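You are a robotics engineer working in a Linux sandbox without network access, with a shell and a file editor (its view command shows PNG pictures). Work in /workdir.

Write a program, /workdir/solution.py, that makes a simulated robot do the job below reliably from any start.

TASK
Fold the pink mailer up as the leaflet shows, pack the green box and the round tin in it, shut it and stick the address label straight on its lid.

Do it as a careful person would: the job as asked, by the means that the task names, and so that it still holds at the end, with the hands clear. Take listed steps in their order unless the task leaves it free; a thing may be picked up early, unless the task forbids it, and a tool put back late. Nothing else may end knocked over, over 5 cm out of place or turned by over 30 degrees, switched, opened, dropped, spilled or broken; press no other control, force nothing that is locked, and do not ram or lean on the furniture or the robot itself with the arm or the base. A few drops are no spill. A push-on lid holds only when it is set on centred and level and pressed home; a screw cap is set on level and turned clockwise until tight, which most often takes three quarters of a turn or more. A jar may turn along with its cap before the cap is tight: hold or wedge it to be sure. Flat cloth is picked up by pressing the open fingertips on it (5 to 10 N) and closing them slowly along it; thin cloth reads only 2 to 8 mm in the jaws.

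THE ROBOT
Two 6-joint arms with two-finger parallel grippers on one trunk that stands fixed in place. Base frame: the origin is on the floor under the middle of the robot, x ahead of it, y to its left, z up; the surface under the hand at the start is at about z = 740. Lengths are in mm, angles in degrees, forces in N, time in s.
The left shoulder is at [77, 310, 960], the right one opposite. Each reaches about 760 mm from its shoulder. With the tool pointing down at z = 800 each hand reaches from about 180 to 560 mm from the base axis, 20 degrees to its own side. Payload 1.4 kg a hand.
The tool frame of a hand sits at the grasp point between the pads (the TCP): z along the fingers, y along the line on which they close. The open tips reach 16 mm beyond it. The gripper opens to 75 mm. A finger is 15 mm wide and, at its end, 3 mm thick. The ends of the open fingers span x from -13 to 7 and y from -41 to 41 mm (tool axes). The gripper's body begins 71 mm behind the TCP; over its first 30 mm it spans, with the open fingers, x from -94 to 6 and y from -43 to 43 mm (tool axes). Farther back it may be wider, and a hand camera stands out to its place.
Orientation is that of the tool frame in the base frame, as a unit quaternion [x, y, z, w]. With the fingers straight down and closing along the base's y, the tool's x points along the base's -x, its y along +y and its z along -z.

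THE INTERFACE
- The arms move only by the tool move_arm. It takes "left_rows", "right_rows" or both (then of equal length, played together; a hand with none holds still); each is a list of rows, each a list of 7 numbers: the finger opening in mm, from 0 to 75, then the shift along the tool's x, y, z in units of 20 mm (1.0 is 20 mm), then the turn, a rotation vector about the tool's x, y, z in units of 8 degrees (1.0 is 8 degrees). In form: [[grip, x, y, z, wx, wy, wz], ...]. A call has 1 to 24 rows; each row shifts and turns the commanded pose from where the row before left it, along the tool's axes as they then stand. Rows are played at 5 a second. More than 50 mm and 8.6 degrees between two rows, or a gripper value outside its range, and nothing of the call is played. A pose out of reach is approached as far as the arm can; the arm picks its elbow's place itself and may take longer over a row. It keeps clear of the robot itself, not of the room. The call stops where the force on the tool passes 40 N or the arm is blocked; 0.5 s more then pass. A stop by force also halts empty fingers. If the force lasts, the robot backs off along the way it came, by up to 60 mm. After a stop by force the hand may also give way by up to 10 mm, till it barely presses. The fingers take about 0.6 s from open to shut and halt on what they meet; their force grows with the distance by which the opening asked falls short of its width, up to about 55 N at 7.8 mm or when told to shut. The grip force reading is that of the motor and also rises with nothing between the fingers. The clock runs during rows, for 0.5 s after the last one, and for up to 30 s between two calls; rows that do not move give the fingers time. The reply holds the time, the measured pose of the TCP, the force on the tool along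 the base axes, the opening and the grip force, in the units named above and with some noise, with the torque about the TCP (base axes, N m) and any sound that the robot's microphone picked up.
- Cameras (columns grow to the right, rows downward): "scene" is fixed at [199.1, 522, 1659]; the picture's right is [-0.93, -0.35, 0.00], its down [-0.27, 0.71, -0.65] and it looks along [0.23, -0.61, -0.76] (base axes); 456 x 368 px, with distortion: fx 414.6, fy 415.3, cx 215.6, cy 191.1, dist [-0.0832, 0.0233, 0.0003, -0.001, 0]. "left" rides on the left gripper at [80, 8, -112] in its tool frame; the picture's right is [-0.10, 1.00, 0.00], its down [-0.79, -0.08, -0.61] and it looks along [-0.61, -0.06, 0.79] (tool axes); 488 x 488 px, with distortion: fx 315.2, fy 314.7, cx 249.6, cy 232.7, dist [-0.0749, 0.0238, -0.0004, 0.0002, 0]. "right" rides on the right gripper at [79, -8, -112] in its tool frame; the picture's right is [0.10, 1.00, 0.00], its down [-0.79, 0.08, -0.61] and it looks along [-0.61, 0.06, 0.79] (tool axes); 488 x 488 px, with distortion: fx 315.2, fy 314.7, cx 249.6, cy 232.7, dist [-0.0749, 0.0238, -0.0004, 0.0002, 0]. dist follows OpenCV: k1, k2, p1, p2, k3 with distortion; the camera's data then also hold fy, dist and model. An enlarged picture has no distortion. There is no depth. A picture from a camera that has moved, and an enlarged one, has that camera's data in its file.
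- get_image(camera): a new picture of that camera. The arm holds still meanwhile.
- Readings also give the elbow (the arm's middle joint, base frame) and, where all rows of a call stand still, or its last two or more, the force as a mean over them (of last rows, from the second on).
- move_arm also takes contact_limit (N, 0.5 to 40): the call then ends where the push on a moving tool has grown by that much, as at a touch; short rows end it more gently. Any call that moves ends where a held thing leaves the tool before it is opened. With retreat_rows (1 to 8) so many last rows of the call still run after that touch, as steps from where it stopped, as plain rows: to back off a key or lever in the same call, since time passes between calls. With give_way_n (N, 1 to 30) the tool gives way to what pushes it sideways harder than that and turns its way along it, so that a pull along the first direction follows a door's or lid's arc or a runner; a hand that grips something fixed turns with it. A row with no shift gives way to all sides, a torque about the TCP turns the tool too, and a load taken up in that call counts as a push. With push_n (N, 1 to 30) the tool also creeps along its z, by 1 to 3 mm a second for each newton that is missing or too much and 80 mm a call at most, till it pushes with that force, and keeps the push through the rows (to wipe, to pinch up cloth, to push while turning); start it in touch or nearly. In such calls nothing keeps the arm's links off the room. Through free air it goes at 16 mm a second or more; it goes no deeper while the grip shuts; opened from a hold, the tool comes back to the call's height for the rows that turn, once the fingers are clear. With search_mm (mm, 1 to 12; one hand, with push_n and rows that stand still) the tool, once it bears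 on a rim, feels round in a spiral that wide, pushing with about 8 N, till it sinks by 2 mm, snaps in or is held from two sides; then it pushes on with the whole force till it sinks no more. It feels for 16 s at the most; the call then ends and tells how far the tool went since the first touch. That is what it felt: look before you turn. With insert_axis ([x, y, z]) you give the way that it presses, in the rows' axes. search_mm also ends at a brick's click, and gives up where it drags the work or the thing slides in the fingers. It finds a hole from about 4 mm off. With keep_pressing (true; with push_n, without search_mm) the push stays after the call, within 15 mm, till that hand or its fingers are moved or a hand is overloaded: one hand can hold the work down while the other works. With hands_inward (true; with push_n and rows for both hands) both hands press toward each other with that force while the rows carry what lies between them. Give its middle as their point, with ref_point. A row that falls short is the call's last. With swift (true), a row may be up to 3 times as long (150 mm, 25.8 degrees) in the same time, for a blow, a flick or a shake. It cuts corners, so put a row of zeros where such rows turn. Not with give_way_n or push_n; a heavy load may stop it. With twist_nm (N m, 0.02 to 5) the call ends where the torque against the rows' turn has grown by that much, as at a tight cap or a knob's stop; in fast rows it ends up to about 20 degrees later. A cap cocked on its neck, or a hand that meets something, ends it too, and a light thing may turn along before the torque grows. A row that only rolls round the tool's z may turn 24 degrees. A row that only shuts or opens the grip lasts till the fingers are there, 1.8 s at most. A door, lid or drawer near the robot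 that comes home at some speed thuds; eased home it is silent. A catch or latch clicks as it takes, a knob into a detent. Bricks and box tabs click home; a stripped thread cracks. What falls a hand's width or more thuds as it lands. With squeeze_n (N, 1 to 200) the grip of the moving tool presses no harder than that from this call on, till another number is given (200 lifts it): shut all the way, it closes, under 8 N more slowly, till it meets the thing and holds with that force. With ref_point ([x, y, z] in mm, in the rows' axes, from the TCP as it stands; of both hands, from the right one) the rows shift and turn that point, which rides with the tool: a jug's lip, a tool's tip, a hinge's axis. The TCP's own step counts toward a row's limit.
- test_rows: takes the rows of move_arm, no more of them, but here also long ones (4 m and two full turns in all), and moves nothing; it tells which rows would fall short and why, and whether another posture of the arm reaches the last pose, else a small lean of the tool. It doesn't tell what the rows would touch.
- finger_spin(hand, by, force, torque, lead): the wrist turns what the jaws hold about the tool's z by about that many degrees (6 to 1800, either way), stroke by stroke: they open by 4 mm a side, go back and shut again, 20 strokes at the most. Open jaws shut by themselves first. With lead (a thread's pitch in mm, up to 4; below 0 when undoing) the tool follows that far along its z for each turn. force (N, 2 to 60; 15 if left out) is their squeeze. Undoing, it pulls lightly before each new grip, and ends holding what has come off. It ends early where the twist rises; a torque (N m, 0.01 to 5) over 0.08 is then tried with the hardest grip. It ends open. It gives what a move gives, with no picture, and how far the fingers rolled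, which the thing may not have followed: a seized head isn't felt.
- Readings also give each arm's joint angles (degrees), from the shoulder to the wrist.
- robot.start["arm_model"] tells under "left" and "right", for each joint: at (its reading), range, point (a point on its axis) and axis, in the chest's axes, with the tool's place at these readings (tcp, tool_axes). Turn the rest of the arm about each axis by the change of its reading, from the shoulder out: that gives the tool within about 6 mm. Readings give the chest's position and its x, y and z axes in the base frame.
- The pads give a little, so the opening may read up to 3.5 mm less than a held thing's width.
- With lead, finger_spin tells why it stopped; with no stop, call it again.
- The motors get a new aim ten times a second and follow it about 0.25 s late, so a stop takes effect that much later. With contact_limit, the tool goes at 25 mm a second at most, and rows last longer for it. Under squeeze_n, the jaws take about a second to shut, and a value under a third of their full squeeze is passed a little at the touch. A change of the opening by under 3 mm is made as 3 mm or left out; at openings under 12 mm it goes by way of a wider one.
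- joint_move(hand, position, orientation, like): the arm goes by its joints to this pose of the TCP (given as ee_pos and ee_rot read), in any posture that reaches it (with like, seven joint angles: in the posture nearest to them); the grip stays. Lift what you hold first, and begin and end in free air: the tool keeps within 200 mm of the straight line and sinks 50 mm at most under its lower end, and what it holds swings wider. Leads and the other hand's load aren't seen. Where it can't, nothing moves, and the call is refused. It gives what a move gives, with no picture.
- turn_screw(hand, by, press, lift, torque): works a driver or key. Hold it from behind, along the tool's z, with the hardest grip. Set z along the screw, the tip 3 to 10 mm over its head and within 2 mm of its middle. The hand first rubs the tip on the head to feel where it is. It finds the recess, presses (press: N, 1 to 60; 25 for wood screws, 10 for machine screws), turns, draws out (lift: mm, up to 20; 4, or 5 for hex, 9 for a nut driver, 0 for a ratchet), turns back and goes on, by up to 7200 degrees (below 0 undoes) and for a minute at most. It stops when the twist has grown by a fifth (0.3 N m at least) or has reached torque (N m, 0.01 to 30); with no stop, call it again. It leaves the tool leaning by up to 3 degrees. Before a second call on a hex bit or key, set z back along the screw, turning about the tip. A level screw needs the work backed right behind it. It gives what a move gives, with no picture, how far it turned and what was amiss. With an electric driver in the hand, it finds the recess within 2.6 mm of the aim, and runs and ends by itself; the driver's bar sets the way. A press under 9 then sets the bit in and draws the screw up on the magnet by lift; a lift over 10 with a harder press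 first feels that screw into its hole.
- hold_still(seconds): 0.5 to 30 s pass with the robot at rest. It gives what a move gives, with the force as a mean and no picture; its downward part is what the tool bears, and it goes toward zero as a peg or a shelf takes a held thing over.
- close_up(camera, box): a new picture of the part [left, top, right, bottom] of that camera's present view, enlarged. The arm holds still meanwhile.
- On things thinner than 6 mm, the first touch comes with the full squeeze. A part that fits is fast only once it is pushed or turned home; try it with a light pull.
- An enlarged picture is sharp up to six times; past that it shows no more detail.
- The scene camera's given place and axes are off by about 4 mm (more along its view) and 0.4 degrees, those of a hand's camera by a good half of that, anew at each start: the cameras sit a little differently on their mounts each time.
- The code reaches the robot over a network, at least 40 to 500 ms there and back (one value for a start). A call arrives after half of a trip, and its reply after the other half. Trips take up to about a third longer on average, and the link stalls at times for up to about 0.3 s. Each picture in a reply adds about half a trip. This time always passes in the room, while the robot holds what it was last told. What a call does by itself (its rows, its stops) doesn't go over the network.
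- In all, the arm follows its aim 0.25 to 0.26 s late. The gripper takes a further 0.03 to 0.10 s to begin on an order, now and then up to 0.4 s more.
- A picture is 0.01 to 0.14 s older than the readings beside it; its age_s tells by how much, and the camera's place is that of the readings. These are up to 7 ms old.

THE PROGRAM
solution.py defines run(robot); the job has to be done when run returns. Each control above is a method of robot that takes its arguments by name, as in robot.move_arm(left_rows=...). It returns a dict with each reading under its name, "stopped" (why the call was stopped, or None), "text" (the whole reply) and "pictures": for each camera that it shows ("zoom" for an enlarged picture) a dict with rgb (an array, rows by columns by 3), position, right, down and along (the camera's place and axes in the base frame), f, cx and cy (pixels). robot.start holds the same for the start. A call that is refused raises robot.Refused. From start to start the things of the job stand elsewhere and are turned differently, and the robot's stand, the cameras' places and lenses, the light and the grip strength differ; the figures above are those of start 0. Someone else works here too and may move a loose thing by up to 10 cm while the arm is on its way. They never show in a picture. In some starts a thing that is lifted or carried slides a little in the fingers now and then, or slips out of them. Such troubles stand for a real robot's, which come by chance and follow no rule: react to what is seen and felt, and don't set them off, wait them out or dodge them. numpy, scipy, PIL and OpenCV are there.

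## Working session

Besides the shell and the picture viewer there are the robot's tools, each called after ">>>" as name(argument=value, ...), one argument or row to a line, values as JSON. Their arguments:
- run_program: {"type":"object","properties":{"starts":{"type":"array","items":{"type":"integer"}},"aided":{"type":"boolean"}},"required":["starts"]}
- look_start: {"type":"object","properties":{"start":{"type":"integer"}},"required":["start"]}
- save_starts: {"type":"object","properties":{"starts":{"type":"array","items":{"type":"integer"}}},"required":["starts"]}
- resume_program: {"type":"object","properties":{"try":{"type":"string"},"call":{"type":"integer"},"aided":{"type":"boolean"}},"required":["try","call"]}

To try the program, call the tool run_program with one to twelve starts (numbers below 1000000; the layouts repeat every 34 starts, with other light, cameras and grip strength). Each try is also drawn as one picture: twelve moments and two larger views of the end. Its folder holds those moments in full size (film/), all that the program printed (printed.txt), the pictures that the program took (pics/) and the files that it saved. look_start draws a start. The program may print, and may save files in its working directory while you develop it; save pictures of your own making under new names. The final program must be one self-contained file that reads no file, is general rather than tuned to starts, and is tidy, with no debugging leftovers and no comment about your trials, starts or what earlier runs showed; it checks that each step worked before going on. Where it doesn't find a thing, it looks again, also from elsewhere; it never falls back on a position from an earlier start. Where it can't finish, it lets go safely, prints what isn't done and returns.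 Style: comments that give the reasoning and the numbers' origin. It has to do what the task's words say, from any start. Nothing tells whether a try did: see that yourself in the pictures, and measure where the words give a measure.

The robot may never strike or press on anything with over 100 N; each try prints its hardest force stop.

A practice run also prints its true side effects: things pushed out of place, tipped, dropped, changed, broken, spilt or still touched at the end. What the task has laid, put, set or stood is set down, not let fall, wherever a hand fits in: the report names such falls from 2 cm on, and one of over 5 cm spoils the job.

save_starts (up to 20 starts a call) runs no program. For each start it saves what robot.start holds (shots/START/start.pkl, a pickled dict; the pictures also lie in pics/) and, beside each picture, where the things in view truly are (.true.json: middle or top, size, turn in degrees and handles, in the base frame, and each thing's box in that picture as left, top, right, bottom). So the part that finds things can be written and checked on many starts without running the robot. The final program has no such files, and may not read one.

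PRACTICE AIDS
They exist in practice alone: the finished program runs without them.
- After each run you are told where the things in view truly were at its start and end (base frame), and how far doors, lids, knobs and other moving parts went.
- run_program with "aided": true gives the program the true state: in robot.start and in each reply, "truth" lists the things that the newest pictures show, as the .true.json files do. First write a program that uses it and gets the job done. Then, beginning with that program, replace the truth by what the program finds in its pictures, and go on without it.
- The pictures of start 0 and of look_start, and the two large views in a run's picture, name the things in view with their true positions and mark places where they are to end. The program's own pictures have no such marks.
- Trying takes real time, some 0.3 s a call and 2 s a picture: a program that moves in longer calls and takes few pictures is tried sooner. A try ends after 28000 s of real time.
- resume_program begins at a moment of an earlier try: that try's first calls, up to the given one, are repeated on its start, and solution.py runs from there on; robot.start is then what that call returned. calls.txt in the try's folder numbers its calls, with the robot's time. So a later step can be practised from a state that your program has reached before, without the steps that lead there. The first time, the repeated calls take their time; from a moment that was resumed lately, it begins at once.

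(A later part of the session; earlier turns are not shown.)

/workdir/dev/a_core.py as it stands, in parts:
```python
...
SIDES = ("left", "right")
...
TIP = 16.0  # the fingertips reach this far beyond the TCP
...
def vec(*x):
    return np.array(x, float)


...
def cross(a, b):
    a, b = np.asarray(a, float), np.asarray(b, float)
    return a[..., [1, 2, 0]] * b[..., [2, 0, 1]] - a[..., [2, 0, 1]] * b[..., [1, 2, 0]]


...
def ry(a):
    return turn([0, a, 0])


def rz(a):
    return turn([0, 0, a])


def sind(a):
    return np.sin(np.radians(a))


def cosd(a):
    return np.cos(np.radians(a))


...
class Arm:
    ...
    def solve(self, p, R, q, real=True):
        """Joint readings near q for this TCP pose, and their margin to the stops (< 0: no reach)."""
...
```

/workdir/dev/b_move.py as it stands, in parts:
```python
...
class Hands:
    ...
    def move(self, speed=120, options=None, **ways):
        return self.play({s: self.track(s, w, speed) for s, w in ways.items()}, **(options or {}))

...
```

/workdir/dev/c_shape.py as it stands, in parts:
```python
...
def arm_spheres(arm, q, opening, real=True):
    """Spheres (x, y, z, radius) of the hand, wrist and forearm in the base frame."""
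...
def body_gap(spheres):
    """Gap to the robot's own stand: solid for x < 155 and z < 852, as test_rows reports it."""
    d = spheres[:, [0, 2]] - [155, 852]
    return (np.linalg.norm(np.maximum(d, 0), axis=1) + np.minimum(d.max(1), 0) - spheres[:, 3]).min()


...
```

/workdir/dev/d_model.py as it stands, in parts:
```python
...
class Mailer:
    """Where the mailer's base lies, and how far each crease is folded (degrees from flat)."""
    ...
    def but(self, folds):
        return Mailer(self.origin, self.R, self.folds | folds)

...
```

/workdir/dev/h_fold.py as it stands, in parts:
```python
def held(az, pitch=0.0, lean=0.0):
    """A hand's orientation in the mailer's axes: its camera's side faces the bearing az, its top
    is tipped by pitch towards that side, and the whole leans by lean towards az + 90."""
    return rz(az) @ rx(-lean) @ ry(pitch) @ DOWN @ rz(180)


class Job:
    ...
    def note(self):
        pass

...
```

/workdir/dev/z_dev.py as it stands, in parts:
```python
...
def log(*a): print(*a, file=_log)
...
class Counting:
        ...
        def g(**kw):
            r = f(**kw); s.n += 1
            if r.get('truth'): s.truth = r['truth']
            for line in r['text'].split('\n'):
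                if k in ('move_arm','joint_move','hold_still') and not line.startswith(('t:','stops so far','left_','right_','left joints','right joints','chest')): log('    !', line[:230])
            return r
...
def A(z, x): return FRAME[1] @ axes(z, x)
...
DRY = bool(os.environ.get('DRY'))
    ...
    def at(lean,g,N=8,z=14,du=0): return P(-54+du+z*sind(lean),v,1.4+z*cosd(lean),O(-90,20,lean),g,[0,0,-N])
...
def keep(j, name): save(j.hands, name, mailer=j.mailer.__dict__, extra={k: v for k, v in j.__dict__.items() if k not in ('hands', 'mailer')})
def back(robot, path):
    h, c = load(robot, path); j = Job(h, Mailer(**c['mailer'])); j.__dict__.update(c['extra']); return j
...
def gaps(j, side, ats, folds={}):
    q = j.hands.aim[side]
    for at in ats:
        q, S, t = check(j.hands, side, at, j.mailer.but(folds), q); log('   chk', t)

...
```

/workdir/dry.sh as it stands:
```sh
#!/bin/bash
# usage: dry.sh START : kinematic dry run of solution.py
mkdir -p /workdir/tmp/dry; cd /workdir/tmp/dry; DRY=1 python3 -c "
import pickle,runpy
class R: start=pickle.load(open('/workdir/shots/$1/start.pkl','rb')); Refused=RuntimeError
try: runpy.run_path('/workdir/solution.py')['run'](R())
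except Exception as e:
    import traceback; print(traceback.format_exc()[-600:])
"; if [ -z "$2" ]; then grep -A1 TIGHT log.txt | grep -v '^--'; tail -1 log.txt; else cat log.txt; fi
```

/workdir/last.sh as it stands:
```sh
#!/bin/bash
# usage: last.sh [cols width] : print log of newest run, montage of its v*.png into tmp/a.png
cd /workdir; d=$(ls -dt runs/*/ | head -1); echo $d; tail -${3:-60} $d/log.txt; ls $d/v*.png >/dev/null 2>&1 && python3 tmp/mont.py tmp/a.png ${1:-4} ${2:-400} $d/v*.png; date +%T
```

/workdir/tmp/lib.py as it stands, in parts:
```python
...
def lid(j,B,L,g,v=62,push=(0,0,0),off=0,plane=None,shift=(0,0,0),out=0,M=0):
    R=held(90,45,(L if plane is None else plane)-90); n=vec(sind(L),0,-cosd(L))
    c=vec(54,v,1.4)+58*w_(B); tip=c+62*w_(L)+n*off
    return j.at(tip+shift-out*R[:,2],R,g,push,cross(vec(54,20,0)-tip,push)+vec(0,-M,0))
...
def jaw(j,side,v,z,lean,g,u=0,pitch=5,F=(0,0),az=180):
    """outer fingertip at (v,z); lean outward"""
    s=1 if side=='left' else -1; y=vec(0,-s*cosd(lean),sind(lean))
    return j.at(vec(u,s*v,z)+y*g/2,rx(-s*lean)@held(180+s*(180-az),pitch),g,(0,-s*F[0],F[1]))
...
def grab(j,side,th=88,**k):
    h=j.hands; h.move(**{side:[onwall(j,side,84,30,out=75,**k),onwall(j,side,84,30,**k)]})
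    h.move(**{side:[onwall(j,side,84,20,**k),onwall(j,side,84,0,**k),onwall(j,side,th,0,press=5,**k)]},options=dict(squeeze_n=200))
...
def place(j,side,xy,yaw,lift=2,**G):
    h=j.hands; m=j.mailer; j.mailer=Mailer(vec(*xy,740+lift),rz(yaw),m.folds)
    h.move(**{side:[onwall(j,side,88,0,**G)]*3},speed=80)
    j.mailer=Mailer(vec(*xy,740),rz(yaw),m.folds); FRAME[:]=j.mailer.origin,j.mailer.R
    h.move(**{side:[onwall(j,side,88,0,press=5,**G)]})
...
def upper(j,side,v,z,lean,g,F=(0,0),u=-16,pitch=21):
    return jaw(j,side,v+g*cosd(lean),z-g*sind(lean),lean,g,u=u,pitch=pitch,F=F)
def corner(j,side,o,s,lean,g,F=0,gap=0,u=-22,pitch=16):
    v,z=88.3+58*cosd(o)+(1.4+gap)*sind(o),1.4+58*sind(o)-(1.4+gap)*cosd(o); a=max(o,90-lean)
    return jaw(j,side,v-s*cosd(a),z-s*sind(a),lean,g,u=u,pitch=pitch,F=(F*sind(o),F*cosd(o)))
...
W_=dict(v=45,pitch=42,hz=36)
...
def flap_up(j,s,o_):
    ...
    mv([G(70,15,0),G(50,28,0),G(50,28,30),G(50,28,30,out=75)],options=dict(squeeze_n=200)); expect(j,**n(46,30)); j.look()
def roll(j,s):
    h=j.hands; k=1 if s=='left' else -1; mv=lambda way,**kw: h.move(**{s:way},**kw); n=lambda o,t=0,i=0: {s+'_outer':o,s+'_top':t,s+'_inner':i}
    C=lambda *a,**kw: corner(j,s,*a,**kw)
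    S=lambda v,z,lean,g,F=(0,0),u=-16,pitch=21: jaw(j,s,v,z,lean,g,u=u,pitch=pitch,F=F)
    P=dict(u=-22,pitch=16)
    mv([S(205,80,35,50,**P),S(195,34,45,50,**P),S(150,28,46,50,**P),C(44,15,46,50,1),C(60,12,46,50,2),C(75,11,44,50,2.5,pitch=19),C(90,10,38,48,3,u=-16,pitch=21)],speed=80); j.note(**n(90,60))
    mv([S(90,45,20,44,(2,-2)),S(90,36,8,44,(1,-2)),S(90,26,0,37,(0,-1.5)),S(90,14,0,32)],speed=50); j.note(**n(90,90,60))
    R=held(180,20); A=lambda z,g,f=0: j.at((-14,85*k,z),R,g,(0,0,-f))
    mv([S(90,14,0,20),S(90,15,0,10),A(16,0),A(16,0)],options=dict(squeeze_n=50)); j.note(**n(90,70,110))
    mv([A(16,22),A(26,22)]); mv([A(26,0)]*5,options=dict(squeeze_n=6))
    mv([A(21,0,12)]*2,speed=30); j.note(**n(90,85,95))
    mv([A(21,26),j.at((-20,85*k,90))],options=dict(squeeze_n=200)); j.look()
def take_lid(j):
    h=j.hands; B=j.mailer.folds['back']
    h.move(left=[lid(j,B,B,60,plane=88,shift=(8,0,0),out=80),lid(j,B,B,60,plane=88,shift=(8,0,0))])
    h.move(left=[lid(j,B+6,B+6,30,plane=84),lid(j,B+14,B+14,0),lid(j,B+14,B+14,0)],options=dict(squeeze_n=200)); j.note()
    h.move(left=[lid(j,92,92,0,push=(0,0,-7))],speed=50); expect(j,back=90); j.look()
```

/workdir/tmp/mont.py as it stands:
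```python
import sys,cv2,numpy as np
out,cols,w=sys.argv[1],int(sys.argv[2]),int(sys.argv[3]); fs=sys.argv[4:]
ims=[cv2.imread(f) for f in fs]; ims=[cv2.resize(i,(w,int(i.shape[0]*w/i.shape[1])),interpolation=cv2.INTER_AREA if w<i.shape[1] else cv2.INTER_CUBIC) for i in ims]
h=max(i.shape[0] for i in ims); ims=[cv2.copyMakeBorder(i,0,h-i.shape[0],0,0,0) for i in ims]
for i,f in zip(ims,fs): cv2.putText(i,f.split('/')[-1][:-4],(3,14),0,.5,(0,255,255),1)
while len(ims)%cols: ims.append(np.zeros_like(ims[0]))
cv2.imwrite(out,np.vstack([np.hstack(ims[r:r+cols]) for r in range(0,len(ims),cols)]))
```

```bash
cd /workdir && sed -n '/^#168/,/^#199/p' runs/064_start5/log.txt | cut -c1-170; echo; cat runs/058_start5/log.txt | cut -c1-170; python3 tmp/mont.py tmp/a.png 4 450 runs/064_start5/v1{70,74,76,78,80,89,91,93}.png
```

```text
#168 318.4 R at [ -18.1 -206.3   33. ] d [3.9 2.5 1.1] r [-0.  -1.   0.6] F [0.7 0.  2.8] w 56.2 g 0.1 
#168 318.4 L at [-54.6  46.2  71.1] d [0.7 1.2 0.7] r [-0.1  1.8  0.2] F [ 0.   0.  -1.6] w 2.6 g 50.2 
#169 319.8 R at [ -15.3 -173.1   25.8] d [ 6.7 -2.4 -2. ] r [-1.2 -1.  -0.3] F [-0.1 -2.8 -0.4] w 56.3 g 0.7 
#170   >> M[351.0, -19.0, 756.0] -2.0 tilt 14 Lfe=90 F=76 Ro=2 Rfe=93 Lbe=86 Rbe=80 Lt=1 B=66
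#171 321.8 L at [-54.7  46.6  40.6] d [0.6 1.6 3.2] r [0.  1.2 0.4] F [-1.5  1.7  3.2] w 2.6 g 50.4 
#172   >> M[354.0, -21.0, 741.0] -2.0 tilt 0 Ri=3 Lfe=90 Rt=4 F=89 Ro=7 Rfe=93 Lbe=86 Rbe=80 Lt=1 B=66
#173 324.2 R at [ -16.3 -115.8   60.8] d [5.7 1.8 3.8] r [ 0.4 -1.4  0.2] F [-1.3 -3.8  2.1] w 41.5 g 0.2 
#174   >> M[354.0, -21.0, 742.0] -2.0 tilt 0 Ri=1 Rt=2 Lfe=90 Ro=48 Rfe=93 F=89 Rbe=80 Lbe=86 Lt=1
#175 326.0 R at [ -21.2 -130.7   44. ] d [ 2.8  0.4 -0.2] r [-0.9 -0.6 -0. ] F [ 0.3 -1.4  4.8] w 2.6 g 32.9 
#176   >> M[354.0, -21.0, 742.0] -2.0 tilt 0 Lfe=90 Ro=46 Rfe=93 F=89 Rbe=80 Lbe=86 Lt=1 B=66
    NEAR R right inner:-3 
#177 329.8 R at [-23.6 -86.2  61.9] d [ 0.4  2.1 -0. ] r [ 0.1 -0.4  0.8] F [-1.9 -5.9  0.2] w 2.3 g 32.5 
#178   >> M[354.0, -21.0, 743.0] -2.0 tilt 2 Rt=2 Ri=-2 Lfe=90 Rfe=93 Ro=90 F=90 Rbe=90 Lbe=86 Lt=1
    NEAR R right inner:-3 
#179 332.4 R at [ -24.7 -140.4  117.3] d [-0.7  1.3 -4.4] r [-0.5 -0.4  0.6] F [-1.3  1.5 -3.2] w 30.4 g 0.0 
#180   >> M[354.0, -21.0, 741.0] -2.0 tilt 0 Lfe=90 F=89 Ri=1 Rt=22 Lbe=86 Lt=1 Rfe=93 Ro=43 Rbe=80 B=66
SAVED s1 call 180
#181 336.3 L at [ 44.3 171.6 190.4] d [4.3 1.6 0.4] r [-0.1  0.8  0.4] F [-4.2 -0.  -1.9] w 30.3 g 0.2 
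#182   >> M[354.0, -21.0, 741.0] -2.0 tilt 0 Ri=1 Rt=22 Rfe=93 Ro=43 Rbe=80 Lw=4 F=87 Lbe=86 B=66
#183 338.8 L at [115.   63.5 115. ] d [5.  1.5 3.6] r [-0.5  0.8  0.2] F [0.2 1.3 3.7] w 60.3 g 0.2 
#184 340.0 L at [ 80.3  63.5 119.5] d [ 6.3  1.5 -0.2] r [-0.5  1.1  0.4] F [ 2.7 -0.5 -0.6] w 2.3 g 51.1 
#185   >> M[356.0, -23.0, 742.0] -2.0 tilt 0 Lw=3 Ri=1 lid=2 tuck=1 Rt=21 Lbe=86 Rfe=92 Ro=42 B=77 Rbe=80 Lfe=90
    NEAR L lid:2 tuck:-2 left wing:-1 
#186 341.4 L at [ 53.2  64.4 119.1] d [ 3.4  2.4 -2.2] r [0.  1.4 0.5] F [ 4.4 -0.   8.2] w 2.3 g 51.1 
#187   >> M[356.0, -23.0, 741.0] -2.0 tilt 0 Lw=2 Ri=1 lid=2 tuck=1 Rt=21 Lbe=86 Rfe=92 Ro=41 B=89 Lfe=90
SAVED s2 call 187
#188 345.2 R at [-19.5 -71.   62.9] d [-3.5 -0.2 -1.2] r [0.2 0.3 1. ] F [-1.5 -5.1 -0.2] w 46.8 g 1.5 
#189   >> M[356.0, -22.0, 741.0] -2.0 tilt 0 Lw=2 Rt=3 Ri=-4 Rfe=92 Ro=90 Rbe=90 lid=2 tuck=1 F=86 Lbe=86
    NEAR L lid:-1 tuck:-3 left wing:-3 
    NEAR R right inner:-2 
#190 347.9 R at [-16.7 -73.4  37.7] d [-0.7  0.6 23.7] r [-0.4 -0.2  0.3] F [-5.1 -2.8 21.7] w 32.2 g 1.1 
#191   >> M[356.0, -22.0, 741.0] -2.0 tilt 0 Rfe=92 Rt=27 Lw=2 Ro=90 Ri=2 Rbe=90 lid=2 F=86 tuck=1 Lbe=86
    NEAR L lid:0 tuck:-2 left wing:-1 
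    NEAR R right inner:-3 
#192 349.5 R at [-17.  -86.6  44. ] d [-3.  -1.6 28. ] r [-1.6 -0.3  2.3] F [-6.5 -1.4 25. ] w 5.9 g 35.5 
#193   >> M[356.0, -22.0, 741.0] -2.0 tilt 0 Rt=10 Lw=2 Rfe=90 Ro=90 Ri=-4 Rbe=90 lid=2 tuck=1 F=86 Lbe=86
    NEAR L lid:0 tuck:-2 left wing:-1 
    NEAR R right inner:-7 
#194 350.9 R at [-17.8 -88.2  43.8] d [-3.8 -3.2 17.8] r [-1.8 -0.   1.8] F [-4.6 -2.5 13.1] w 22.0 g 1.3 
#195 353.5 R at [-17.8 -86.9  44.6] d [-3.8 -1.9 18.6] r [-1.3  0.1  1.4] F [-4.3 -1.7 16. ] w 5.9 g 6.8 
#196 355.3 R at [-20.3 -86.5  40.5] d [-6.3 -1.5 19.5] r [-1.4  0.9  1.3] F [-5.2 -1.4 29.5] w 5.9 g 6.7 
#197   >> M[356.0, -22.0, 741.0] -2.0 tilt 0 Rt=10 Lw=2 Rfe=90 Ro=90 Ri=-4 Rbe=90 lid=2 tuck=1 F=86 Lbe=86
    NEAR L lid:-1 tuck:-2 left wing:-2 
    NEAR R right inner:-6 
#198 357.7 R at [-21.2 -87.7  88. ] d [-1.2 -2.7 -2. ] r [-1.2 -0.4  0.2] F [-1.9 -1.3 -3.1] w 26.3 g 0.3 
#199   >> M[356.0, -22.0, 741.0] -2.0 tilt 0 Lw=2 Rt=22 Rfe=90 lid=2 Ro=74 Rbe=88 tuck=1 Lbe=86 F=86

#153 289.7 R at [ -21.4 -128.1   46.5] d [2.6 2.2 1.6] r [-0.2 -0.6  0.5] F [-2.5 -1.2  3. ] w 30.0 g 0.0 
#154 291.9 R at [ -21.9 -128.5   45.1] d [2.1 1.8 0.2] r [-0.1 -0.7  0.3] F [1.2 0.2 0.6] w 2.5 g 30.3 
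#155 295.5 R at [-23.1 -85.3  61.2] d [ 0.9  3.  -0.7] r [ 0.7 -0.4 -0.1] F [-0.7 -5.8 -3. ] w 2.5 g 30.4 
#156   >> M[344.0, -22.0, 742.0] -2.0 tilt 0 Lw=2 Rt=2 Ri=-2 Rfe=92 Ro=90 Rbe=90 lid=3 tuck=1 F=86 Lbe=4
    NEAR L lid:-1 tuck:-2 left wing:-2 
    NEAR R right inner:-2 
#157 298.1 R at [ -24.1 -139.7  120.9] d [-0.1  2.  -0.8] r [-0.1 -0.1  0.2] F [ 0.3 -0.1 -1.3] w 30.3 g 0.0 
#158   >> M[344.0, -23.0, 741.0] -2.0 tilt 0 Lw=2 Ri=-1 lid=3 Rt=21 tuck=1 Lbe=4 Rfe=92 Ro=49 B=87 Rbe=84
SAVED s4 call 158
#159 303.3 R at [-16.8 -69.5  66. ] d [-0.8  1.3  1.8] r [ 0.6 -0.1  0.8] F [-1.3 -6.7  3.2] w 47.1 g 0.7 
#160   >> M[344.0, -22.0, 741.0] -2.0 tilt 0 Lw=2 Rt=53 Ri=9 Rfe=92 Ro=90 Rbe=91 lid=4 tuck=1 F=86 Lbe=4
    NEAR L lid:-0 tuck:-2 left wing:-1 
SAVED s5 call 160
#161 305.2 R at [-16.4 -68.1  52.8] d [-0.4  2.2  0.6] r [ 0.4 -0.1  0.7] F [-1.3 -1.5  1. ] w 41.5 g 1.7 
#162   >> M[344.0, -22.0, 741.0] -2.0 tilt 0 Rt=83 Lw=2 Ri=10 Rfe=92 Ro=90 Rbe=90 lid=4 F=86 tuck=1 Lbe=4
    NEAR L lid:0 tuck:-2 left wing:-1 
#163 306.8 R at [-14.5 -75.3  30.6] d [1.5 0.8 1.4] r [ 0.1 -0.2  0.6] F [-3.3 -3.8  5.3] w 25.7 g 1.1 
#164   >> M[344.0, -22.0, 741.0] -2.0 tilt 0 Rfe=92 Rt=98 Lw=2 Ri=51 Ro=90 Rbe=90 lid=4 F=86 tuck=1 Lbe=4
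    NEAR L lid:-0 tuck:-2 left wing:-2 
#165 308.4 R at [-15.7 -77.4  28.4] d [0.3 3.6 6.4] r [1.4 0.  0.1] F [-2.2 -3.5  7.7] w 19.9 g 15.9 
#166   >> M[344.0, -22.0, 741.0] -2.0 tilt 0 Rfe=91 Rt=98 Ri=61 Lw=2 Ro=90 Rbe=90 lid=4 F=86 tuck=1 Lbe=4
    NEAR L lid:-0 tuck:-2 left wing:-2 
#167 310.3 R at [-15.2 -78.5  28.3] d [0.8 6.5 8.3] r [ 1.4 -0.1  0. ] F [-1.9 -0.4 10. ] w 19.9 g 16.2 
#168   >> M[344.0, -22.0, 741.0] -2.0 tilt 0 Rfe=90 Rt=98 Ri=61 Lw=2 Ro=90 Rbe=90 lid=4 F=86 tuck=1 Lbe=4
    NEAR L lid:-0 tuck:-2 left wing:-2 
#169 312.0 R at [-12.9 -78.   27. ] d [3.1 7.  7. ] r [ 1.4 -0.6  0.3] F [-1.6 -0.5  3.2] w 40.0 g 0.3 
#170   >> M[344.0, -22.0, 741.0] -2.0 tilt 0 Rfe=89 Ri=50 Ro=88 Rt=95 Lw=2 Rbe=89 lid=4 F=86 tuck=1 Lbe=4
    NEAR L lid:-0 tuck:-2 left wing:-2 
```

View /workdir/tmp/a.png

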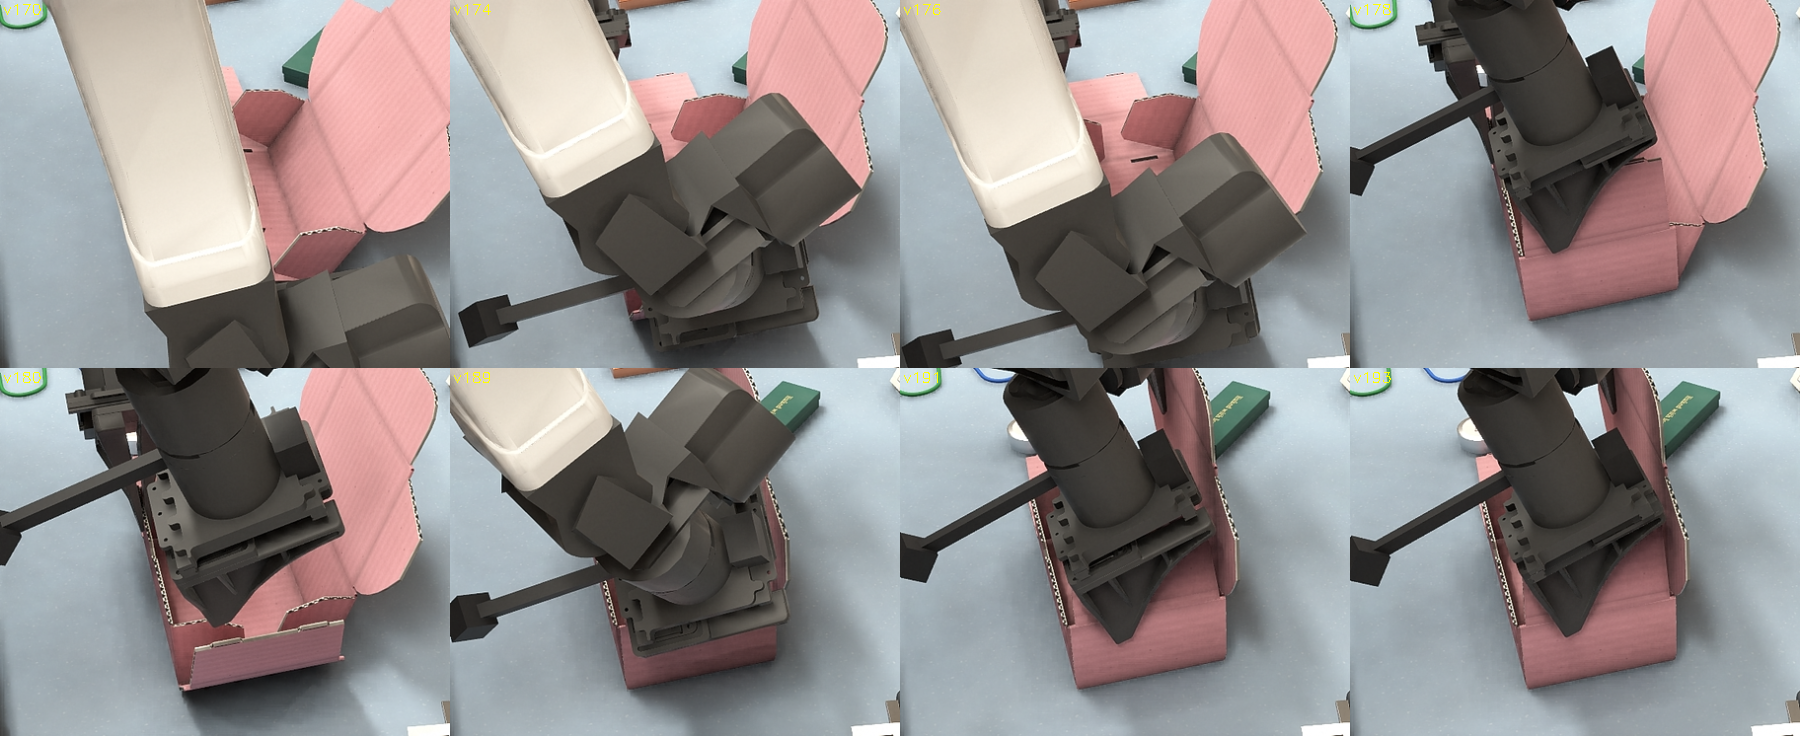

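```bash
cd /workdir && python3 - <<'E'
s=open('tmp/lib.py').read()
a=s.index("def roll(j,s):"); b=s.index("def take_lid")
new='''def roll(j,s):
    h=j.hands; k=1 if s=='left' else -1; mv=lambda way,**kw: h.move(**{s:way},**kw); n=lambda o,t=0,i=0: {s+'_outer':o,s+'_top':t,s+'_inner':i}
    C=lambda *a,**kw: corner(j,s,*a,**kw)
    S=lambda v,z,lean,g,F=(0,0),u=-16,pitch=21: jaw(j,s,v,z,lean,g,u=u,pitch=pitch,F=F)
    P=dict(u=-22,pitch=16); U=lambda *a: upper(j,s,*a,**P)
    mv([U(178,120,35,10),U(180,92,42,20),U(160,66,46,40),S(153,28,46,50,**P),C(44,15,46,50,1),C(60,12,46,50,2),C(75,11,44,50,2.5,pitch=19),C(90,10,38,48,3,u=-16,pitch=21)],speed=80); j.note(**n(90,60))
    mv([S(90,45,20,44,(2,-2)),S(90,36,8,44,(1,-2)),S(90,26,0,37,(0,-1.5)),S(90,14,0,32)],speed=50); j.note(**n(90,90,60))
    R=held(180,20); A=lambda z,g,f=0: j.at((-14,85*k,z),R,g,(0,0,-f))
    mv([S(90,14,0,20),S(90,15,0,10),A(16,0),A(16,0)],options=dict(squeeze_n=50)); j.note(**n(90,70,110))
    mv([A(16,22),A(26,22)]); mv([A(26,0)]*5,options=dict(squeeze_n=6))
    mv([A(21,0,12)]*2,speed=30); j.note(**n(90,85,95))
    mv([A(21,26),j.at((-20,85*k,90))],options=dict(squeeze_n=200)); j.look()
'''
open('tmp/lib.py','w').write(s[:a]+new+s[b:])
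E
cat tmp/lib.py - <<'E' | ./mk.sh
def run(robot):
    j=back(robot,'064_start5/s2'); h=j.hands
    roll(j,'right'); keep(j,'s3')
    if not DRY and j.mailer.folds['right inner']<80: return
    h.move(left=[lid(j,88,88,40),lid(j,88,88,40,out=90),j.at((-20,200,170))],options=dict(squeeze_n=200)); j.look()
    grab(j,'right',**W_); place(j,'right',(358,-50),0,**W_); j.look(); keep(j,'s4')
    flap_up(j,'left','right'); keep(j,'s5'); roll(j,'left'); keep(j,'s6')
E
./dry.sh 5
```

```text
SAVED s6 call 213
```

>>> resume_program(
  try="064_start5",
  call=187,
  aided=true,
)

```text
start 5: the program ran to its end; ended at 407 s after 44 calls; force stops 0; side effects: mo mailer front is still touched; picture: runs/065_start5/film.png
truly, at the start (base frame, mm): pink mailer middle [338.0, -79.0, 741.0], turned -88.0 degrees; green box middle [502.0, 187.0, 749.0], turned -137.0 degrees; pink mailer inside top [342.0, -79.0, 743.0], turned -88.0 degrees; round tin middle [325.0, 218.0, 748.0], turned -100.0 degrees; address label middle [443.0, -295.0, 815.0], turned -103.0 degrees; pink mailer left front ear middle [252.0, 26.0, 741.0], turned to -0.0 degrees (shut 90.0, open 0.0); pink mailer left wall top middle [332.0, 70.0, 741.0], turned to 0.0 degrees (shut 90.0, open 0.0); pink mailer left inner wall middle [331.0, 102.0, 741.0], turned to 0.0 degrees (shut 90.0, open 0.0); pink mailer left outer wall middle [333.0, 38.0, 741.0], turned to -0.0 degrees (shut 90.0, open 0.0); pink mailer right front ear middle [260.0, -191.0, 741.0], turned to -0.0 degrees (shut 90.0, open 0.0); pink mailer right outer wall middle [342.0, -197.0, 741.0], turned to -0.0 degrees (shut 90.0, open 0.0); pink mailer front wall middle [255.0, -82.0, 741.0], turned to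 0.0 degrees (shut 90.0, open 0.0); pink mailer right wall top middle [343.0, -229.0, 741.0], turned to 0.0 degrees (shut 90.0, open 0.0); pink mailer left back ear middle [415.0, 32.0, 741.0], turned to 0.0 degrees (shut 90.0, open 0.0); pink mailer right inner wall middle [344.0, -261.0, 741.0], turned to 0.0 degrees (shut 90.0, open 0.0); pink mailer right back ear middle [423.0, -185.0, 741.0], turned to 0.0 degrees (shut 90.0, open 0.0)
truly, at the end (base frame, mm): pink mailer middle [359.0, -48.0, 742.0], turned -90.0 degrees; green box middle [502.0, 187.0, 749.0], turned -137.0 degrees; pink mailer inside top [363.0, -48.0, 744.0], turned -90.0 degrees; address label middle [443.0, -295.0, 815.0], turned -103.0 degrees; pink mailer right front ear middle [328.0, -132.0, 770.0], turned to 89.5 degrees (shut 90.0, open 0.0); pink mailer left wall top middle [359.0, 38.0, 801.0], turned to 81.1 degrees (shut 90.0, open 0.0); pink mailer front wall middle [304.0, -47.0, 770.0], turned to 88.7 degrees (shut 90.0, open 0.0); pink mailer right wall top middle [358.0, -133.0, 801.0], turned to 81.9 degrees (shut 90.0, open 0.0); pink mailer right inner wall middle [358.0, -129.0, 773.0], turned to 97.3 degrees (shut 90.0, open 0.0); pink mailer right outer wall middle [358.0, -136.0, 772.0], turned to 89.6 degrees (shut 90.0, open 0.0); pink mailer left front ear middle [329.0, 38.0, 770.0], turned to 89.5 degrees (shut 90.0, open 0.0); pink mailer left inner wall middle [359.0, 34.0, 773.0], turned to 98.1 degrees (shut 90.0, open 0.0); pink mailer left outer wall middle [359.0, 41.0, 772.0], turned to 89.6 degrees (shut 90.0, open 0.0); pink mailer left lid wing middle [412.0, 50.0, 854.0], turned to 2.7 degrees (shut 90.0, open 0.0); pink mailer left back ear middle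 [390.0, 37.0, 771.0], turned to 89.5 degrees (shut 90.0, open 0.0); pink mailer right back ear middle [389.0, -133.0, 771.0], turned to 89.5 degrees (shut 90.0, open 0.0)
truly, parts that move: pink mailer left front ear turns from 90 (shut) to 0 (open) degrees: -0 at the start, -7.1 to 152.4 on the way, 89.5 at the end; pink mailer left wall top turns from 90 (shut) to 0 (open) degrees: 0 at the start, 0 to 99.3 on the way, 81.1 at the end; pink mailer left inner wall turns from 90 (shut) to 0 (open) degrees: 0 at the start, -2.6 to 107.4 on the way, 98.1 at the end; pink mailer left outer wall turns from 90 (shut) to 0 (open) degrees: -0 at the start, -0 to 90.4 on the way, 89.6 at the end; pink mailer right front ear turns from 90 (shut) to 0 (open) degrees: -0 at the start, -0 to 92.7 on the way, 89.5 at the end; pink mailer right outer wall turns from 90 (shut) to 0 (open) degrees: -0 at the start, -0 to 90.5 on the way, 89.6 at the end; pink mailer front wall turns from 90 (shut) to 0 (open) degrees: 0 at the start, 0 to 90.4 on the way, 88.7 at the end; pink mailer right wall top turns from 90 (shut) to 0 (open) degrees: 0 at the start, -0.3 to 99 on the way, 81.9 at the end
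```

```bash
cd /workdir && d=$(ls -dt runs/*/ | head -1); cat $d/log.txt | cut -c1-150; ./last.sh 6 300 1
```

```text
#188 346.5 R at [-16.2 -70.1  65.3] d [-0.2  0.7  1.1] r [ 0.4 -0.1  0.9] F [-2.4 -4.9  1.1] w 47.7 g 2.6 
#189   >> M[355.0, -22.0, 741.0] -2.0 tilt 0 Rt=54 Lw=2 Ri=10 Rfe=92 Ro=90 Rbe=90 lid=2 tuck=1 F=86 Lbe=86
    NEAR L lid:-0 tuck:-2 left wing:-1 
#190 349.1 R at [-12.  -72.8  21.7] d [4.  1.2 7.7] r [-0.6 -0.9  0.4] F [-1.1 -1.4  5.5] w 30.4 g 2.0 
#191   >> M[355.0, -22.0, 741.0] -2.0 tilt 0 Rfe=92 Ri=52 Ro=90 Lw=2 Rt=99 Rbe=90 lid=2 F=86 tuck=1 B=89 Lbe=86
    NEAR L lid:-0 tuck:-2 left wing:-1 
    NEAR R right outer:2 right top:2 
#192 350.7 R at [-10.9 -84.1  22.2] d [3.1 0.9 6.2] r [-0.2 -1.4 -0.3] F [-2.8 -2.1  4.9] w 8.7 g 26.0 
#193   >> M[356.0, -22.0, 742.0] -2.0 tilt 0 Rfe=90 Ri=111 Ro=90 Rt=69 Lw=2 Rbe=90 lid=2 F=86 tuck=1 Lbe=86
    NEAR L lid:-1 tuck:-3 left wing:-2 
    NEAR R right outer:-1 right top:-3 right inner:-3 
#194 352.1 R at [-11.5 -80.3  25.5] d [ 2.5  4.7 -0.5] r [ 0.7 -0.8  0.1] F [ 2.   2.8 -3.5] w 21.8 g 1.1 
#195 354.6 R at [-12.3 -84.2  25.7] d [ 1.7  0.8 -0.3] r [-0.2 -0.4  0.1] F [ 0.7  0.6 -0.2] w 9.2 g 4.9 
    ! heard: click, click
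#196 356.4 R at [-14.1 -84.1  20.3] d [-0.1  0.9 -0.7] r [ 0.  -0.   0.2] F [0.2 2.2 8.6] w 9.5 g 5.8 
#197   >> M[355.0, -22.0, 741.0] -2.0 tilt 0 Rfe=90 Ri=99 Ro=90 Lw=2 Rt=82 Rbe=90 lid=2 F=88 tuck=1 Lbe=86
    NEAR L lid:-0 tuck:-2 left wing:-2 
    NEAR R right front ear:2 right outer:-3 right top:-3 right inner:-3 
#198 358.9 R at [-21.  -84.   87.7] d [-1.   1.  -2.3] r [-0.1  0.1  0.5] F [ 0.8  0.2 -1.7] w 26.3 g 0.1 
#199   >> M[355.0, -22.0, 741.0] -2.0 tilt 0 Lw=2 Rt=82 Rfe=90 Ri=97 Ro=90 lid=2 Rbe=90 tuck=1 Lbe=86 F=88
SAVED s3 call 199
#200 362.1 L at [-15.1 200.2 171.2] d [4.9 0.2 1.2] r [-0.1  1.5  0.2] F [5.9 0.  1.3] w 40.2 g 0.1 
#201   >> M[353.0, -21.0, 741.0] -1.0 tilt 0 Rt=82 Rfe=90 Ri=97 Ro=90 Rbe=90 lid=2 F=88 B=89 tuck=1 Lw=3
#202 366.5 R at [-57.  -44.4  38.4] d [0.8 0.6 1.2] r [-0.1 -0.2  0.4] F [-2.3 -3.4  2.7] w 29.2 g 0.2 
#203 368.2 R at [-54.6 -43.1  38.3] d [0.6 1.9 0.9] r [-0.3 -0.4  0.2] F [-3.8 -1.9  3.4] w 2.6 g 50.7 
#204 369.6 R at [-48.  -71.6  38.9] d [ 1.   3.2 -0.5] r [-0.1 -0.2  0.3] F [ 0.5  1.3 -0.4] w 2.6 g 51.4 
#205 370.8 R at [-54.3 -42.2  38.3] d [1.  2.8 0.9] r [-0.2 -0.1  0.3] F [1.1 2.1 7.3] w 2.6 g 51.0 
#206   >> M[358.0, -47.0, 742.0] 0.0 tilt 1 Rfe=90 F=88 Rt=82 Ri=97 Ro=90 Rbe=90 B=90 lid=1 Lfe=90 Lbe=86
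SAVED s4 call 206
#207 375.0 L at [-19.4 209.6  36.4] d [2.6 0.8 4.5] r [-0.3  0.6  0.1] F [-0.5 -0.1  2.5] w 55.2 g 0.0 
#207 375.0 R at [-55.4 -44.1  67.8] d [-0.1  0.9 -2.5] r [-0.6  0.5  0.2] F [ 0.6  0.4 -1.3] w 2.6 g 50.8 
#208 376.4 L at [-20.8 171.6  31.5] d [1.2 0.8 3.6] r [-0.   1.1  0.1] F [0.  0.3 1.6] w 55.2 g 0.1 
#209   >> M[357.0, -49.0, 769.0] 0.0 tilt 1 Rfe=90 Lt=1 F=88 Rt=82 Ri=97 Ro=90 Rbe=90 Lfe=90 Lbe=86
#210 378.4 R at [-55.3 -43.7  38. ] d [-0.1  1.3  0.6] r [-0.4  0.1  0. ] F [ 1.3 -1.3  6.6] w 2.6 g 51.7 
#211   >> M[359.0, -47.0, 742.0] 0.0 tilt 1 Li=4 Rfe=90 Lt=4 F=88 Rt=82 Ri=97 Ro=90 Lo=8 Rbe=90 Lfe=90 Lbe=86
#212 380.8 L at [-18.3 118.7  63.9] d [3.7 1.1 6.9] r [-0.4  0.6  0.5] F [-1.2  4.7  3.8] w 41.5 g 0.8 
#213   >> M[359.0, -47.0, 742.0] 0.0 tilt 0 Li=1 Lt=2 Rfe=90 F=88 Lo=46 Lfe=90 Rt=82 Ri=97 Ro=90 Lbe=86 Lw=3
    NEAR L left inner:1 
#214 382.7 L at [-22.4 132.7  45.8] d [1.6 1.7 1.6] r [0.9 0.5 0.3] F [-2.8  0.3  0.8] w 2.5 g 33.5 
#215   >> M[359.0, -47.0, 742.0] 0.0 tilt 0 Li=1 Lt=1 Rfe=90 Lo=44 F=88 Lfe=90 Rt=82 Ri=97 Ro=90 Lbe=86 Rbe=90
    NEAR L left inner:-2 
#216 386.5 L at [-25.1  86.5  65.1] d [-1.1 -1.8  3.2] r [-0.6  1.7 -0.1] F [-2.2  5.  -0.8] w 2.3 g 32.3 
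#217   >> M[359.0, -47.0, 743.0] 0.0 tilt 1 Li=-3 Lt=2 Rfe=90 Lfe=90 Lo=90 F=89 Rt=82 Ri=97 Ro=90 Lbe=90 Lw=3
    NEAR L left inner:-2 
#218 389.1 L at [-22.1 142.6 119.9] d [ 1.9  0.9 -1.7] r [0.2 1.6 0.6] F [-2.1  0.6 -2.8] w 30.4 g 0.1 
#219   >> M[359.0, -47.0, 742.0] 0.0 tilt 0 Rfe=90 F=88 Rt=82 Ri=97 Li=1 Ro=90 Rbe=90 Lt=22 Lw=3 Lfe=90 Lo=43
SAVED s5 call 219
#220 394.2 L at [-16.4  70.5  67.8] d [-0.4 -0.2  3.7] r [-1.1  1.8 -0.4] F [-0.6  5.5  0.5] w 47.1 g 0.2 
#221   >> M[359.0, -48.0, 741.0] 0.0 tilt 0 Lt=54 Li=9 Rfe=90 Lfe=91 Lo=90 F=88 Rt=82 Ri=97 Ro=90 Lbe=90 Lw=3
#222 396.8 L at [-12.8  72.5  25.5] d [ 3.2 -1.5 11.5] r [-0.6  0.4  0.1] F [ 1.7 -2.9  3.5] w 30.6 g 1.1 
#223   >> M[359.0, -48.0, 741.0] 0.0 tilt 0 Lfe=90 Li=50 Lo=90 Lt=99 Rfe=90 Lbe=90 F=88 Rt=82 Ri=97 Ro=90 Rbe=90
#224 398.4 L at [-12.   83.6  26.2] d [ 2.  -1.4 10.2] r [-0.4  0.6  0.1] F [ 0.8 -2.1  4.7] w 8.5 g 50.9 
#225   >> M[360.0, -48.0, 741.0] 0.0 tilt 0 Lfe=90 Li=107 Lo=90 Lt=73 Rfe=90 Lbe=90 F=88 Rt=82 Ri=97 Ro=90 Rbe=90
    NEAR L left top:1 left inner:1 
#226 399.6 L at [-13.6  86.8  26.7] d [0.4 1.8 0.7] r [0.1 1.2 0.2] F [-0.6 -1.2 -3.5] w 21.4 g 0.1 
#227 402.0 L at [-14.2  84.8  27.4] d [-0.2 -0.2  1.4] r [-0.   1.4  0.3] F [ 0.1 -0.3 -0.3] w 9.4 g 9.9 
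    ! heard: click, click
#228 404.3 L at [-16.7  84.9  24.2] d [-2.7 -0.1  3.2] r [-0.2  1.9 -0.1] F [-0.4  0.4 11.6] w 9.4 g 7.9 
#229   >> M[359.0, -48.0, 741.0] 0.0 tilt 0 Lfe=90 Li=99 Lo=90 Lt=81 Rfe=90 Lbe=90 F=88 Rt=82 Ri=97 Ro=90 Rbe=90
    NEAR L left outer:2 left top:0 left inner:0 
#230 406.7 L at [-17.8  86.6  88. ] d [ 2.2  1.6 -2. ] r [0.2 1.7 0.3] F [ 0.7  0.9 -1.9] w 26.3 g 0.0 
#231   >> M[359.0, -48.0, 742.0] 0.0 tilt 1 Rfe=90 Lt=81 F=89 Rt=82 Ri=97 Ro=90 Lfe=90 Li=98 Lo=90 Lw=3 Lbe=90
SAVED s6 call 231
runs/065_start5/
SAVED s6 call 231
17:19:39
```

```bash
cd /workdir && cat tmp/o1.py | head -40; cat >> tmp/lib.py <<'E'
def ontuck(j,side,tau,g,lam=0,v=40,b=14,pitch=35,push=0,fwd=0,out=0,M=0):
    s=1 if side=='left' else -1; d=lambda a: vec(-sind(a),0,cosd(a))
    ridge=vec(54,v*s,59.4)+104*d(lam); R=ry(-(lam+tau))@held(90*s,pitch); tip=ridge+b*d(lam+tau)
    F=-push*d(lam)+fwd*d(lam+90)
    return j.at(tip-out*R[:,2],R,g,F,cross(ridge-tip,F)+vec(0,-M,0))
E
cat tmp/lib.py - <<'E' | ./mk.sh
def run(robot):
    j=back(robot,'065_start5/s6'); h=j.hands
    for xy in ((358,-48),(358,0),(380,-20)):
      j.mailer=Mailer(vec(*xy,740),rz(0),j.mailer.folds|{'left wing':75,'right wing':75,'lid':0,'back':90})
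      for side in SIDES:
        for pitch in (10,30,45,60,75):
            q=None; out=[]
            for tau in (0,30,60,80,90,100,110,120):
                at=ontuck(j,side,tau,0,pitch=pitch); q,mar=h.arm[side].solve(at.tip-TIP*at.R[:,2],at.R,h.aim[side] if q is None else q)
                S=arm_spheres(h.arm[side],q,0); g=j.mailer.but({'tuck':tau}).gaps(S); g.pop('tuck'); k=min(g,key=g.get)
                out.append(f'{tau}:{mar:.0f}/{min(body_gap(S),99):.0f}/{g[k]:.0f}')
            log(xy,side[0],pitch,*out,q.round())
E
./dry.sh 5 all
```

```text
import sys; sys.path.insert(0,'/workdir')
exec(open('/workdir/dev/a_core.py').read()+open('/workdir/dev/b_move.py').read()+open('/workdir/dev/c_shape.py').read()+open('/workdir/dev/d_model.py').read()+open('/workdir/dev/h_fold.py').read())
np.set_printoptions(precision=0,suppress=True,linewidth=200)
H=hand_spheres(0); fing=H[:,2]>-20
def S_(tip,R):
    S=H.copy(); S[:,:3]=(H[:,:3]-[0,0,16])@R.T+tip; return S
for B in (72,):
  for e in (0,20,45,70,95,120,140):
    m=Mailer((0,0,0),np.eye(3),{'back':B,'front':85,'left back ear':e})
    w=vec(cosd(B),0,sind(B)); n=vec(-sind(B),0,cosd(B)); v=vec(0,1,0)
    d=v*cosd(e)+n*sind(e); mm=-v*sind(e)+n*cosd(e)
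    res=[]
    for az in (90,110,130,150):
      for p in (10,20,30,36,42):
        for lean in (-10,0,10,20,30):
          R=held(az,p,lean); tip=vec(54,85,1.4)+14*w+40*d
          # back off until fingers clear the ear
          for off in np.arange(0,40,1.5):
              S=S_(tip-off*mm,R); g=m.gaps(S[fing])['left back ear']
              if g>-0.7: break
          g=m.gaps(S[~fing]); k=min(g,key=g.get); t=(S[~fing,2]-S[~fing,3]).min()
          res.append((min(g[k],t-18),az,p,lean,off,k,t))
    res.sort(reverse=True); print('e',e)
    for r in [r for r in res if r[4]<14][:5]: print('   %.0f az %d p %d lean %d off %.0f %s table %.0f'%r)
(358, -48) l 10 0:17/99/13 30:57/99/13 60:45/99/13 80:28/70/13 90:-3/22/13 100:-30/-13/13 110:-48/-2/12 120:-58/15/5 [  64.   79.  109. -146.  135. -125.]
(358, -48) l 30 0:41/99/12 30:60/99/12 60:35/99/12 80:8/67/12 90:-15/21/12 100:-34/-12/11 110:-48/-4/10 120:-57/10/-2 [  58.   75.  127. -145.  112. -113.]
(358, -48) l 45 0:51/99/11 30:49/99/11 60:27/99/11 80:-2/62/11 90:-22/25/9 100:-37/0/3 110:-49/6/1 120:-56/19/-6 [  50.   73.  136. -144.   91. -109.]
(358, -48) l 60 0:37/99/9 30:41/99/9 60:23/99/9 80:-9/64/9 90:-24/38/3 100:-36/23/-5 110:-46/26/-8 120:-52/37/-7 [  40.   68.  141. -140.   68. -106.]
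(358, -48) l 75 0:25/99/8 30:35/99/8 60:11/99/8 80:-11/79/6 90:-21/64/2 100:-30/56/-3 110:-37/57/-9 120:-42/65/-8 [  31.   61.  143. -130.   45. -107.]
(358, -48) r 10 0:21/99/13 30:61/99/13 60:34/99/13 80:14/70/13 90:-17/19/13 100:-41/-23/13 110:-58/-12/12 120:-67/5/5 [  56.   80.  125. -155.  131. -122.]
(358, -48) r 30 0:36/99/12 30:48/99/12 60:20/99/12 80:-3/63/12 90:-30/18/12 100:-49/-24/11 110:-61/-16/10 120:-68/-1/-2 [  45.   80.  137. -156.  105. -112.]
(358, -48) r 45 0:47/99/11 30:41/99/11 60:15/99/11 80:-11/59/11 90:-35/20/9 100:-52/-12/3 110:-62/-6/1 120:-68/8/-6 [  34.   79.  143. -156.   80. -108.]
(358, -48) r 60 0:35/99/9 30:36/99/9 60:15/99/9 80:-14/60/9 90:-33/31/3 100:-47/13/-5 110:-57/17/-8 120:-63/30/-7 [  22.   74.  145. -151.   55. -105.]
(358, -48) r 75 0:20/99/8 30:25/99/8 60:19/99/8 80:-11/76/6 90:-25/59/2 100:-36/50/-3 110:-45/52/-9 120:-52/62/-8 [  14.   65.  144. -140.   32. -105.]
(358, 0) l 10 0:22/99/13 30:60/99/13 60:41/99/13 80:20/70/13 90:-11/21/13 100:-38/-17/13 110:-56/-6/12 120:-66/11/5 [  61.   79.  120. -154.  132. -121.]
(358, 0) l 30 0:41/99/12 30:52/99/12 60:26/99/12 80:1/65/12 90:-24/19/12 100:-44/-17/11 110:-58/-9/10 120:-66/5/-2 [  52.   78.  135. -154.  107. -110.]
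(358, 0) l 45 0:48/99/11 30:43/99/11 60:19/99/11 80:-9/60/11 90:-31/22/9 100:-48/-6/3 110:-59/-0/1 120:-66/13/-5 [  43.   76.  142. -154.   84. -106.]
(358, 0) l 60 0:33/99/9 30:37/99/9 60:17/99/9 80:-14/62/9 90:-32/34/3 100:-46/17/-5 110:-55/21/-8 120:-61/32/-7 [  31.   71.  146. -149.   60. -104.]
(358, 0) l 75 0:20/99/8 30:27/99/8 60:12/99/8 80:-15/76/6 90:-27/61/2 100:-36/53/-3 110:-44/54/-9 120:-50/62/-8 [  22.   63.  146. -138.   36. -105.]
(358, 0) r 10 0:17/99/13 30:58/99/13 60:43/99/13 80:22/70/13 90:-8/20/13 100:-33/-18/13 110:-50/-7/12 120:-59/10/5 [  60.   79.  116. -147.  135. -126.]
(358, 0) r 30 0:38/99/12 30:55/99/12 60:28/99/12 80:4/65/12 90:-19/19/12 100:-38/-18/11 110:-51/-10/10 120:-60/5/-2 [  52.   77.  131. -148.  111. -115.]
(358, 0) r 45 0:52/99/11 30:45/99/11 60:22/99/11 80:-5/60/11 90:-25/22/9 100:-41/-6/3 110:-52/-0/1 120:-59/13/-6 [  43.   75.  138. -147.   88. -111.]
(358, 0) r 60 0:38/99/9 30:39/99/9 60:20/99/9 80:-9/62/9 90:-26/34/3 100:-39/18/-5 110:-48/21/-8 120:-54/32/-7 [  33.   71.  142. -142.   64. -109.]
(358, 0) r 75 0:25/99/8 30:32/99/8 60:15/99/8 80:-10/77/6 90:-21/61/2 100:-30/53/-3 110:-38/54/-9 120:-43/62/-8 [  24.   63.  143. -131.   41. -110.]
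(380, -20) l 10 0:16/99/13 30:59/99/13 60:48/99/13 80:22/80/13 90:-6/28/13 100:-31/3/13 110:-48/14/12 120:-58/32/5 [  59.   78.  114. -146.  131. -120.]
(380, -20) l 30 0:38/99/12 30:59/99/12 60:32/99/12 80:5/70/12 90:-18/27/12 100:-37/3/11 110:-50/11/10 120:-58/27/-2 [  51.   76.  129. -146.  106. -110.]
(380, -20) l 45 0:49/99/11 30:50/99/11 60:26/99/11 80:-4/68/11 90:-23/34/9 100:-39/15/3 110:-50/22/1 120:-58/35/-5 [  43.   73.  137. -146.   84. -106.]
(380, -20) l 60 0:34/99/9 30:43/99/9 60:23/99/9 80:-8/75/9 90:-24/51/3 100:-37/39/-5 110:-46/43/-8 120:-53/55/-7 [  33.   69.  140. -141.   61. -104.]
(380, -20) l 75 0:21/99/8 30:29/99/8 60:14/99/8 80:-9/94/6 90:-20/81/2 100:-29/74/-3 110:-36/76/-9 120:-42/84/-8 [  24.   61.  141. -130.   38. -105.]
(380, -20) r 10 0:16/99/13 30:59/99/13 60:42/99/13 80:19/76/13 90:-9/25/13 100:-32/-2/13 110:-49/10/12 120:-58/27/5 [  55.   79.  118. -146.  131. -122.]
(380, -20) r 30 0:34/99/12 30:56/99/12 60:28/99/12 80:3/68/12 90:-20/24/12 100:-39/-3/11 110:-51/6/10 120:-59/22/-2 [  46.   77.  131. -147.  105. -113.]
(380, -20) r 45 0:47/99/10 30:48/99/11 60:23/99/11 80:-4/66/11 90:-25/31/9 100:-40/10/3 110:-51/17/1 120:-58/31/-6 [  37.   75.  137. -146.   82. -109.]
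(380, -20) r 60 0:36/99/9 30:42/99/9 60:22/99/9 80:-7/73/9 90:-24/48/3 100:-37/35/-5 110:-46/40/-8 120:-53/52/-7 [  26.   70.  140. -141.   58. -107.]
(380, -20) r 75 0:22/99/8 30:28/99/8 60:19/99/8 80:-6/93/6 90:-18/79/2 100:-28/72/-3 110:-36/75/-9 120:-42/83/-8 [  18.   63.  139. -130.   36. -108.]
```

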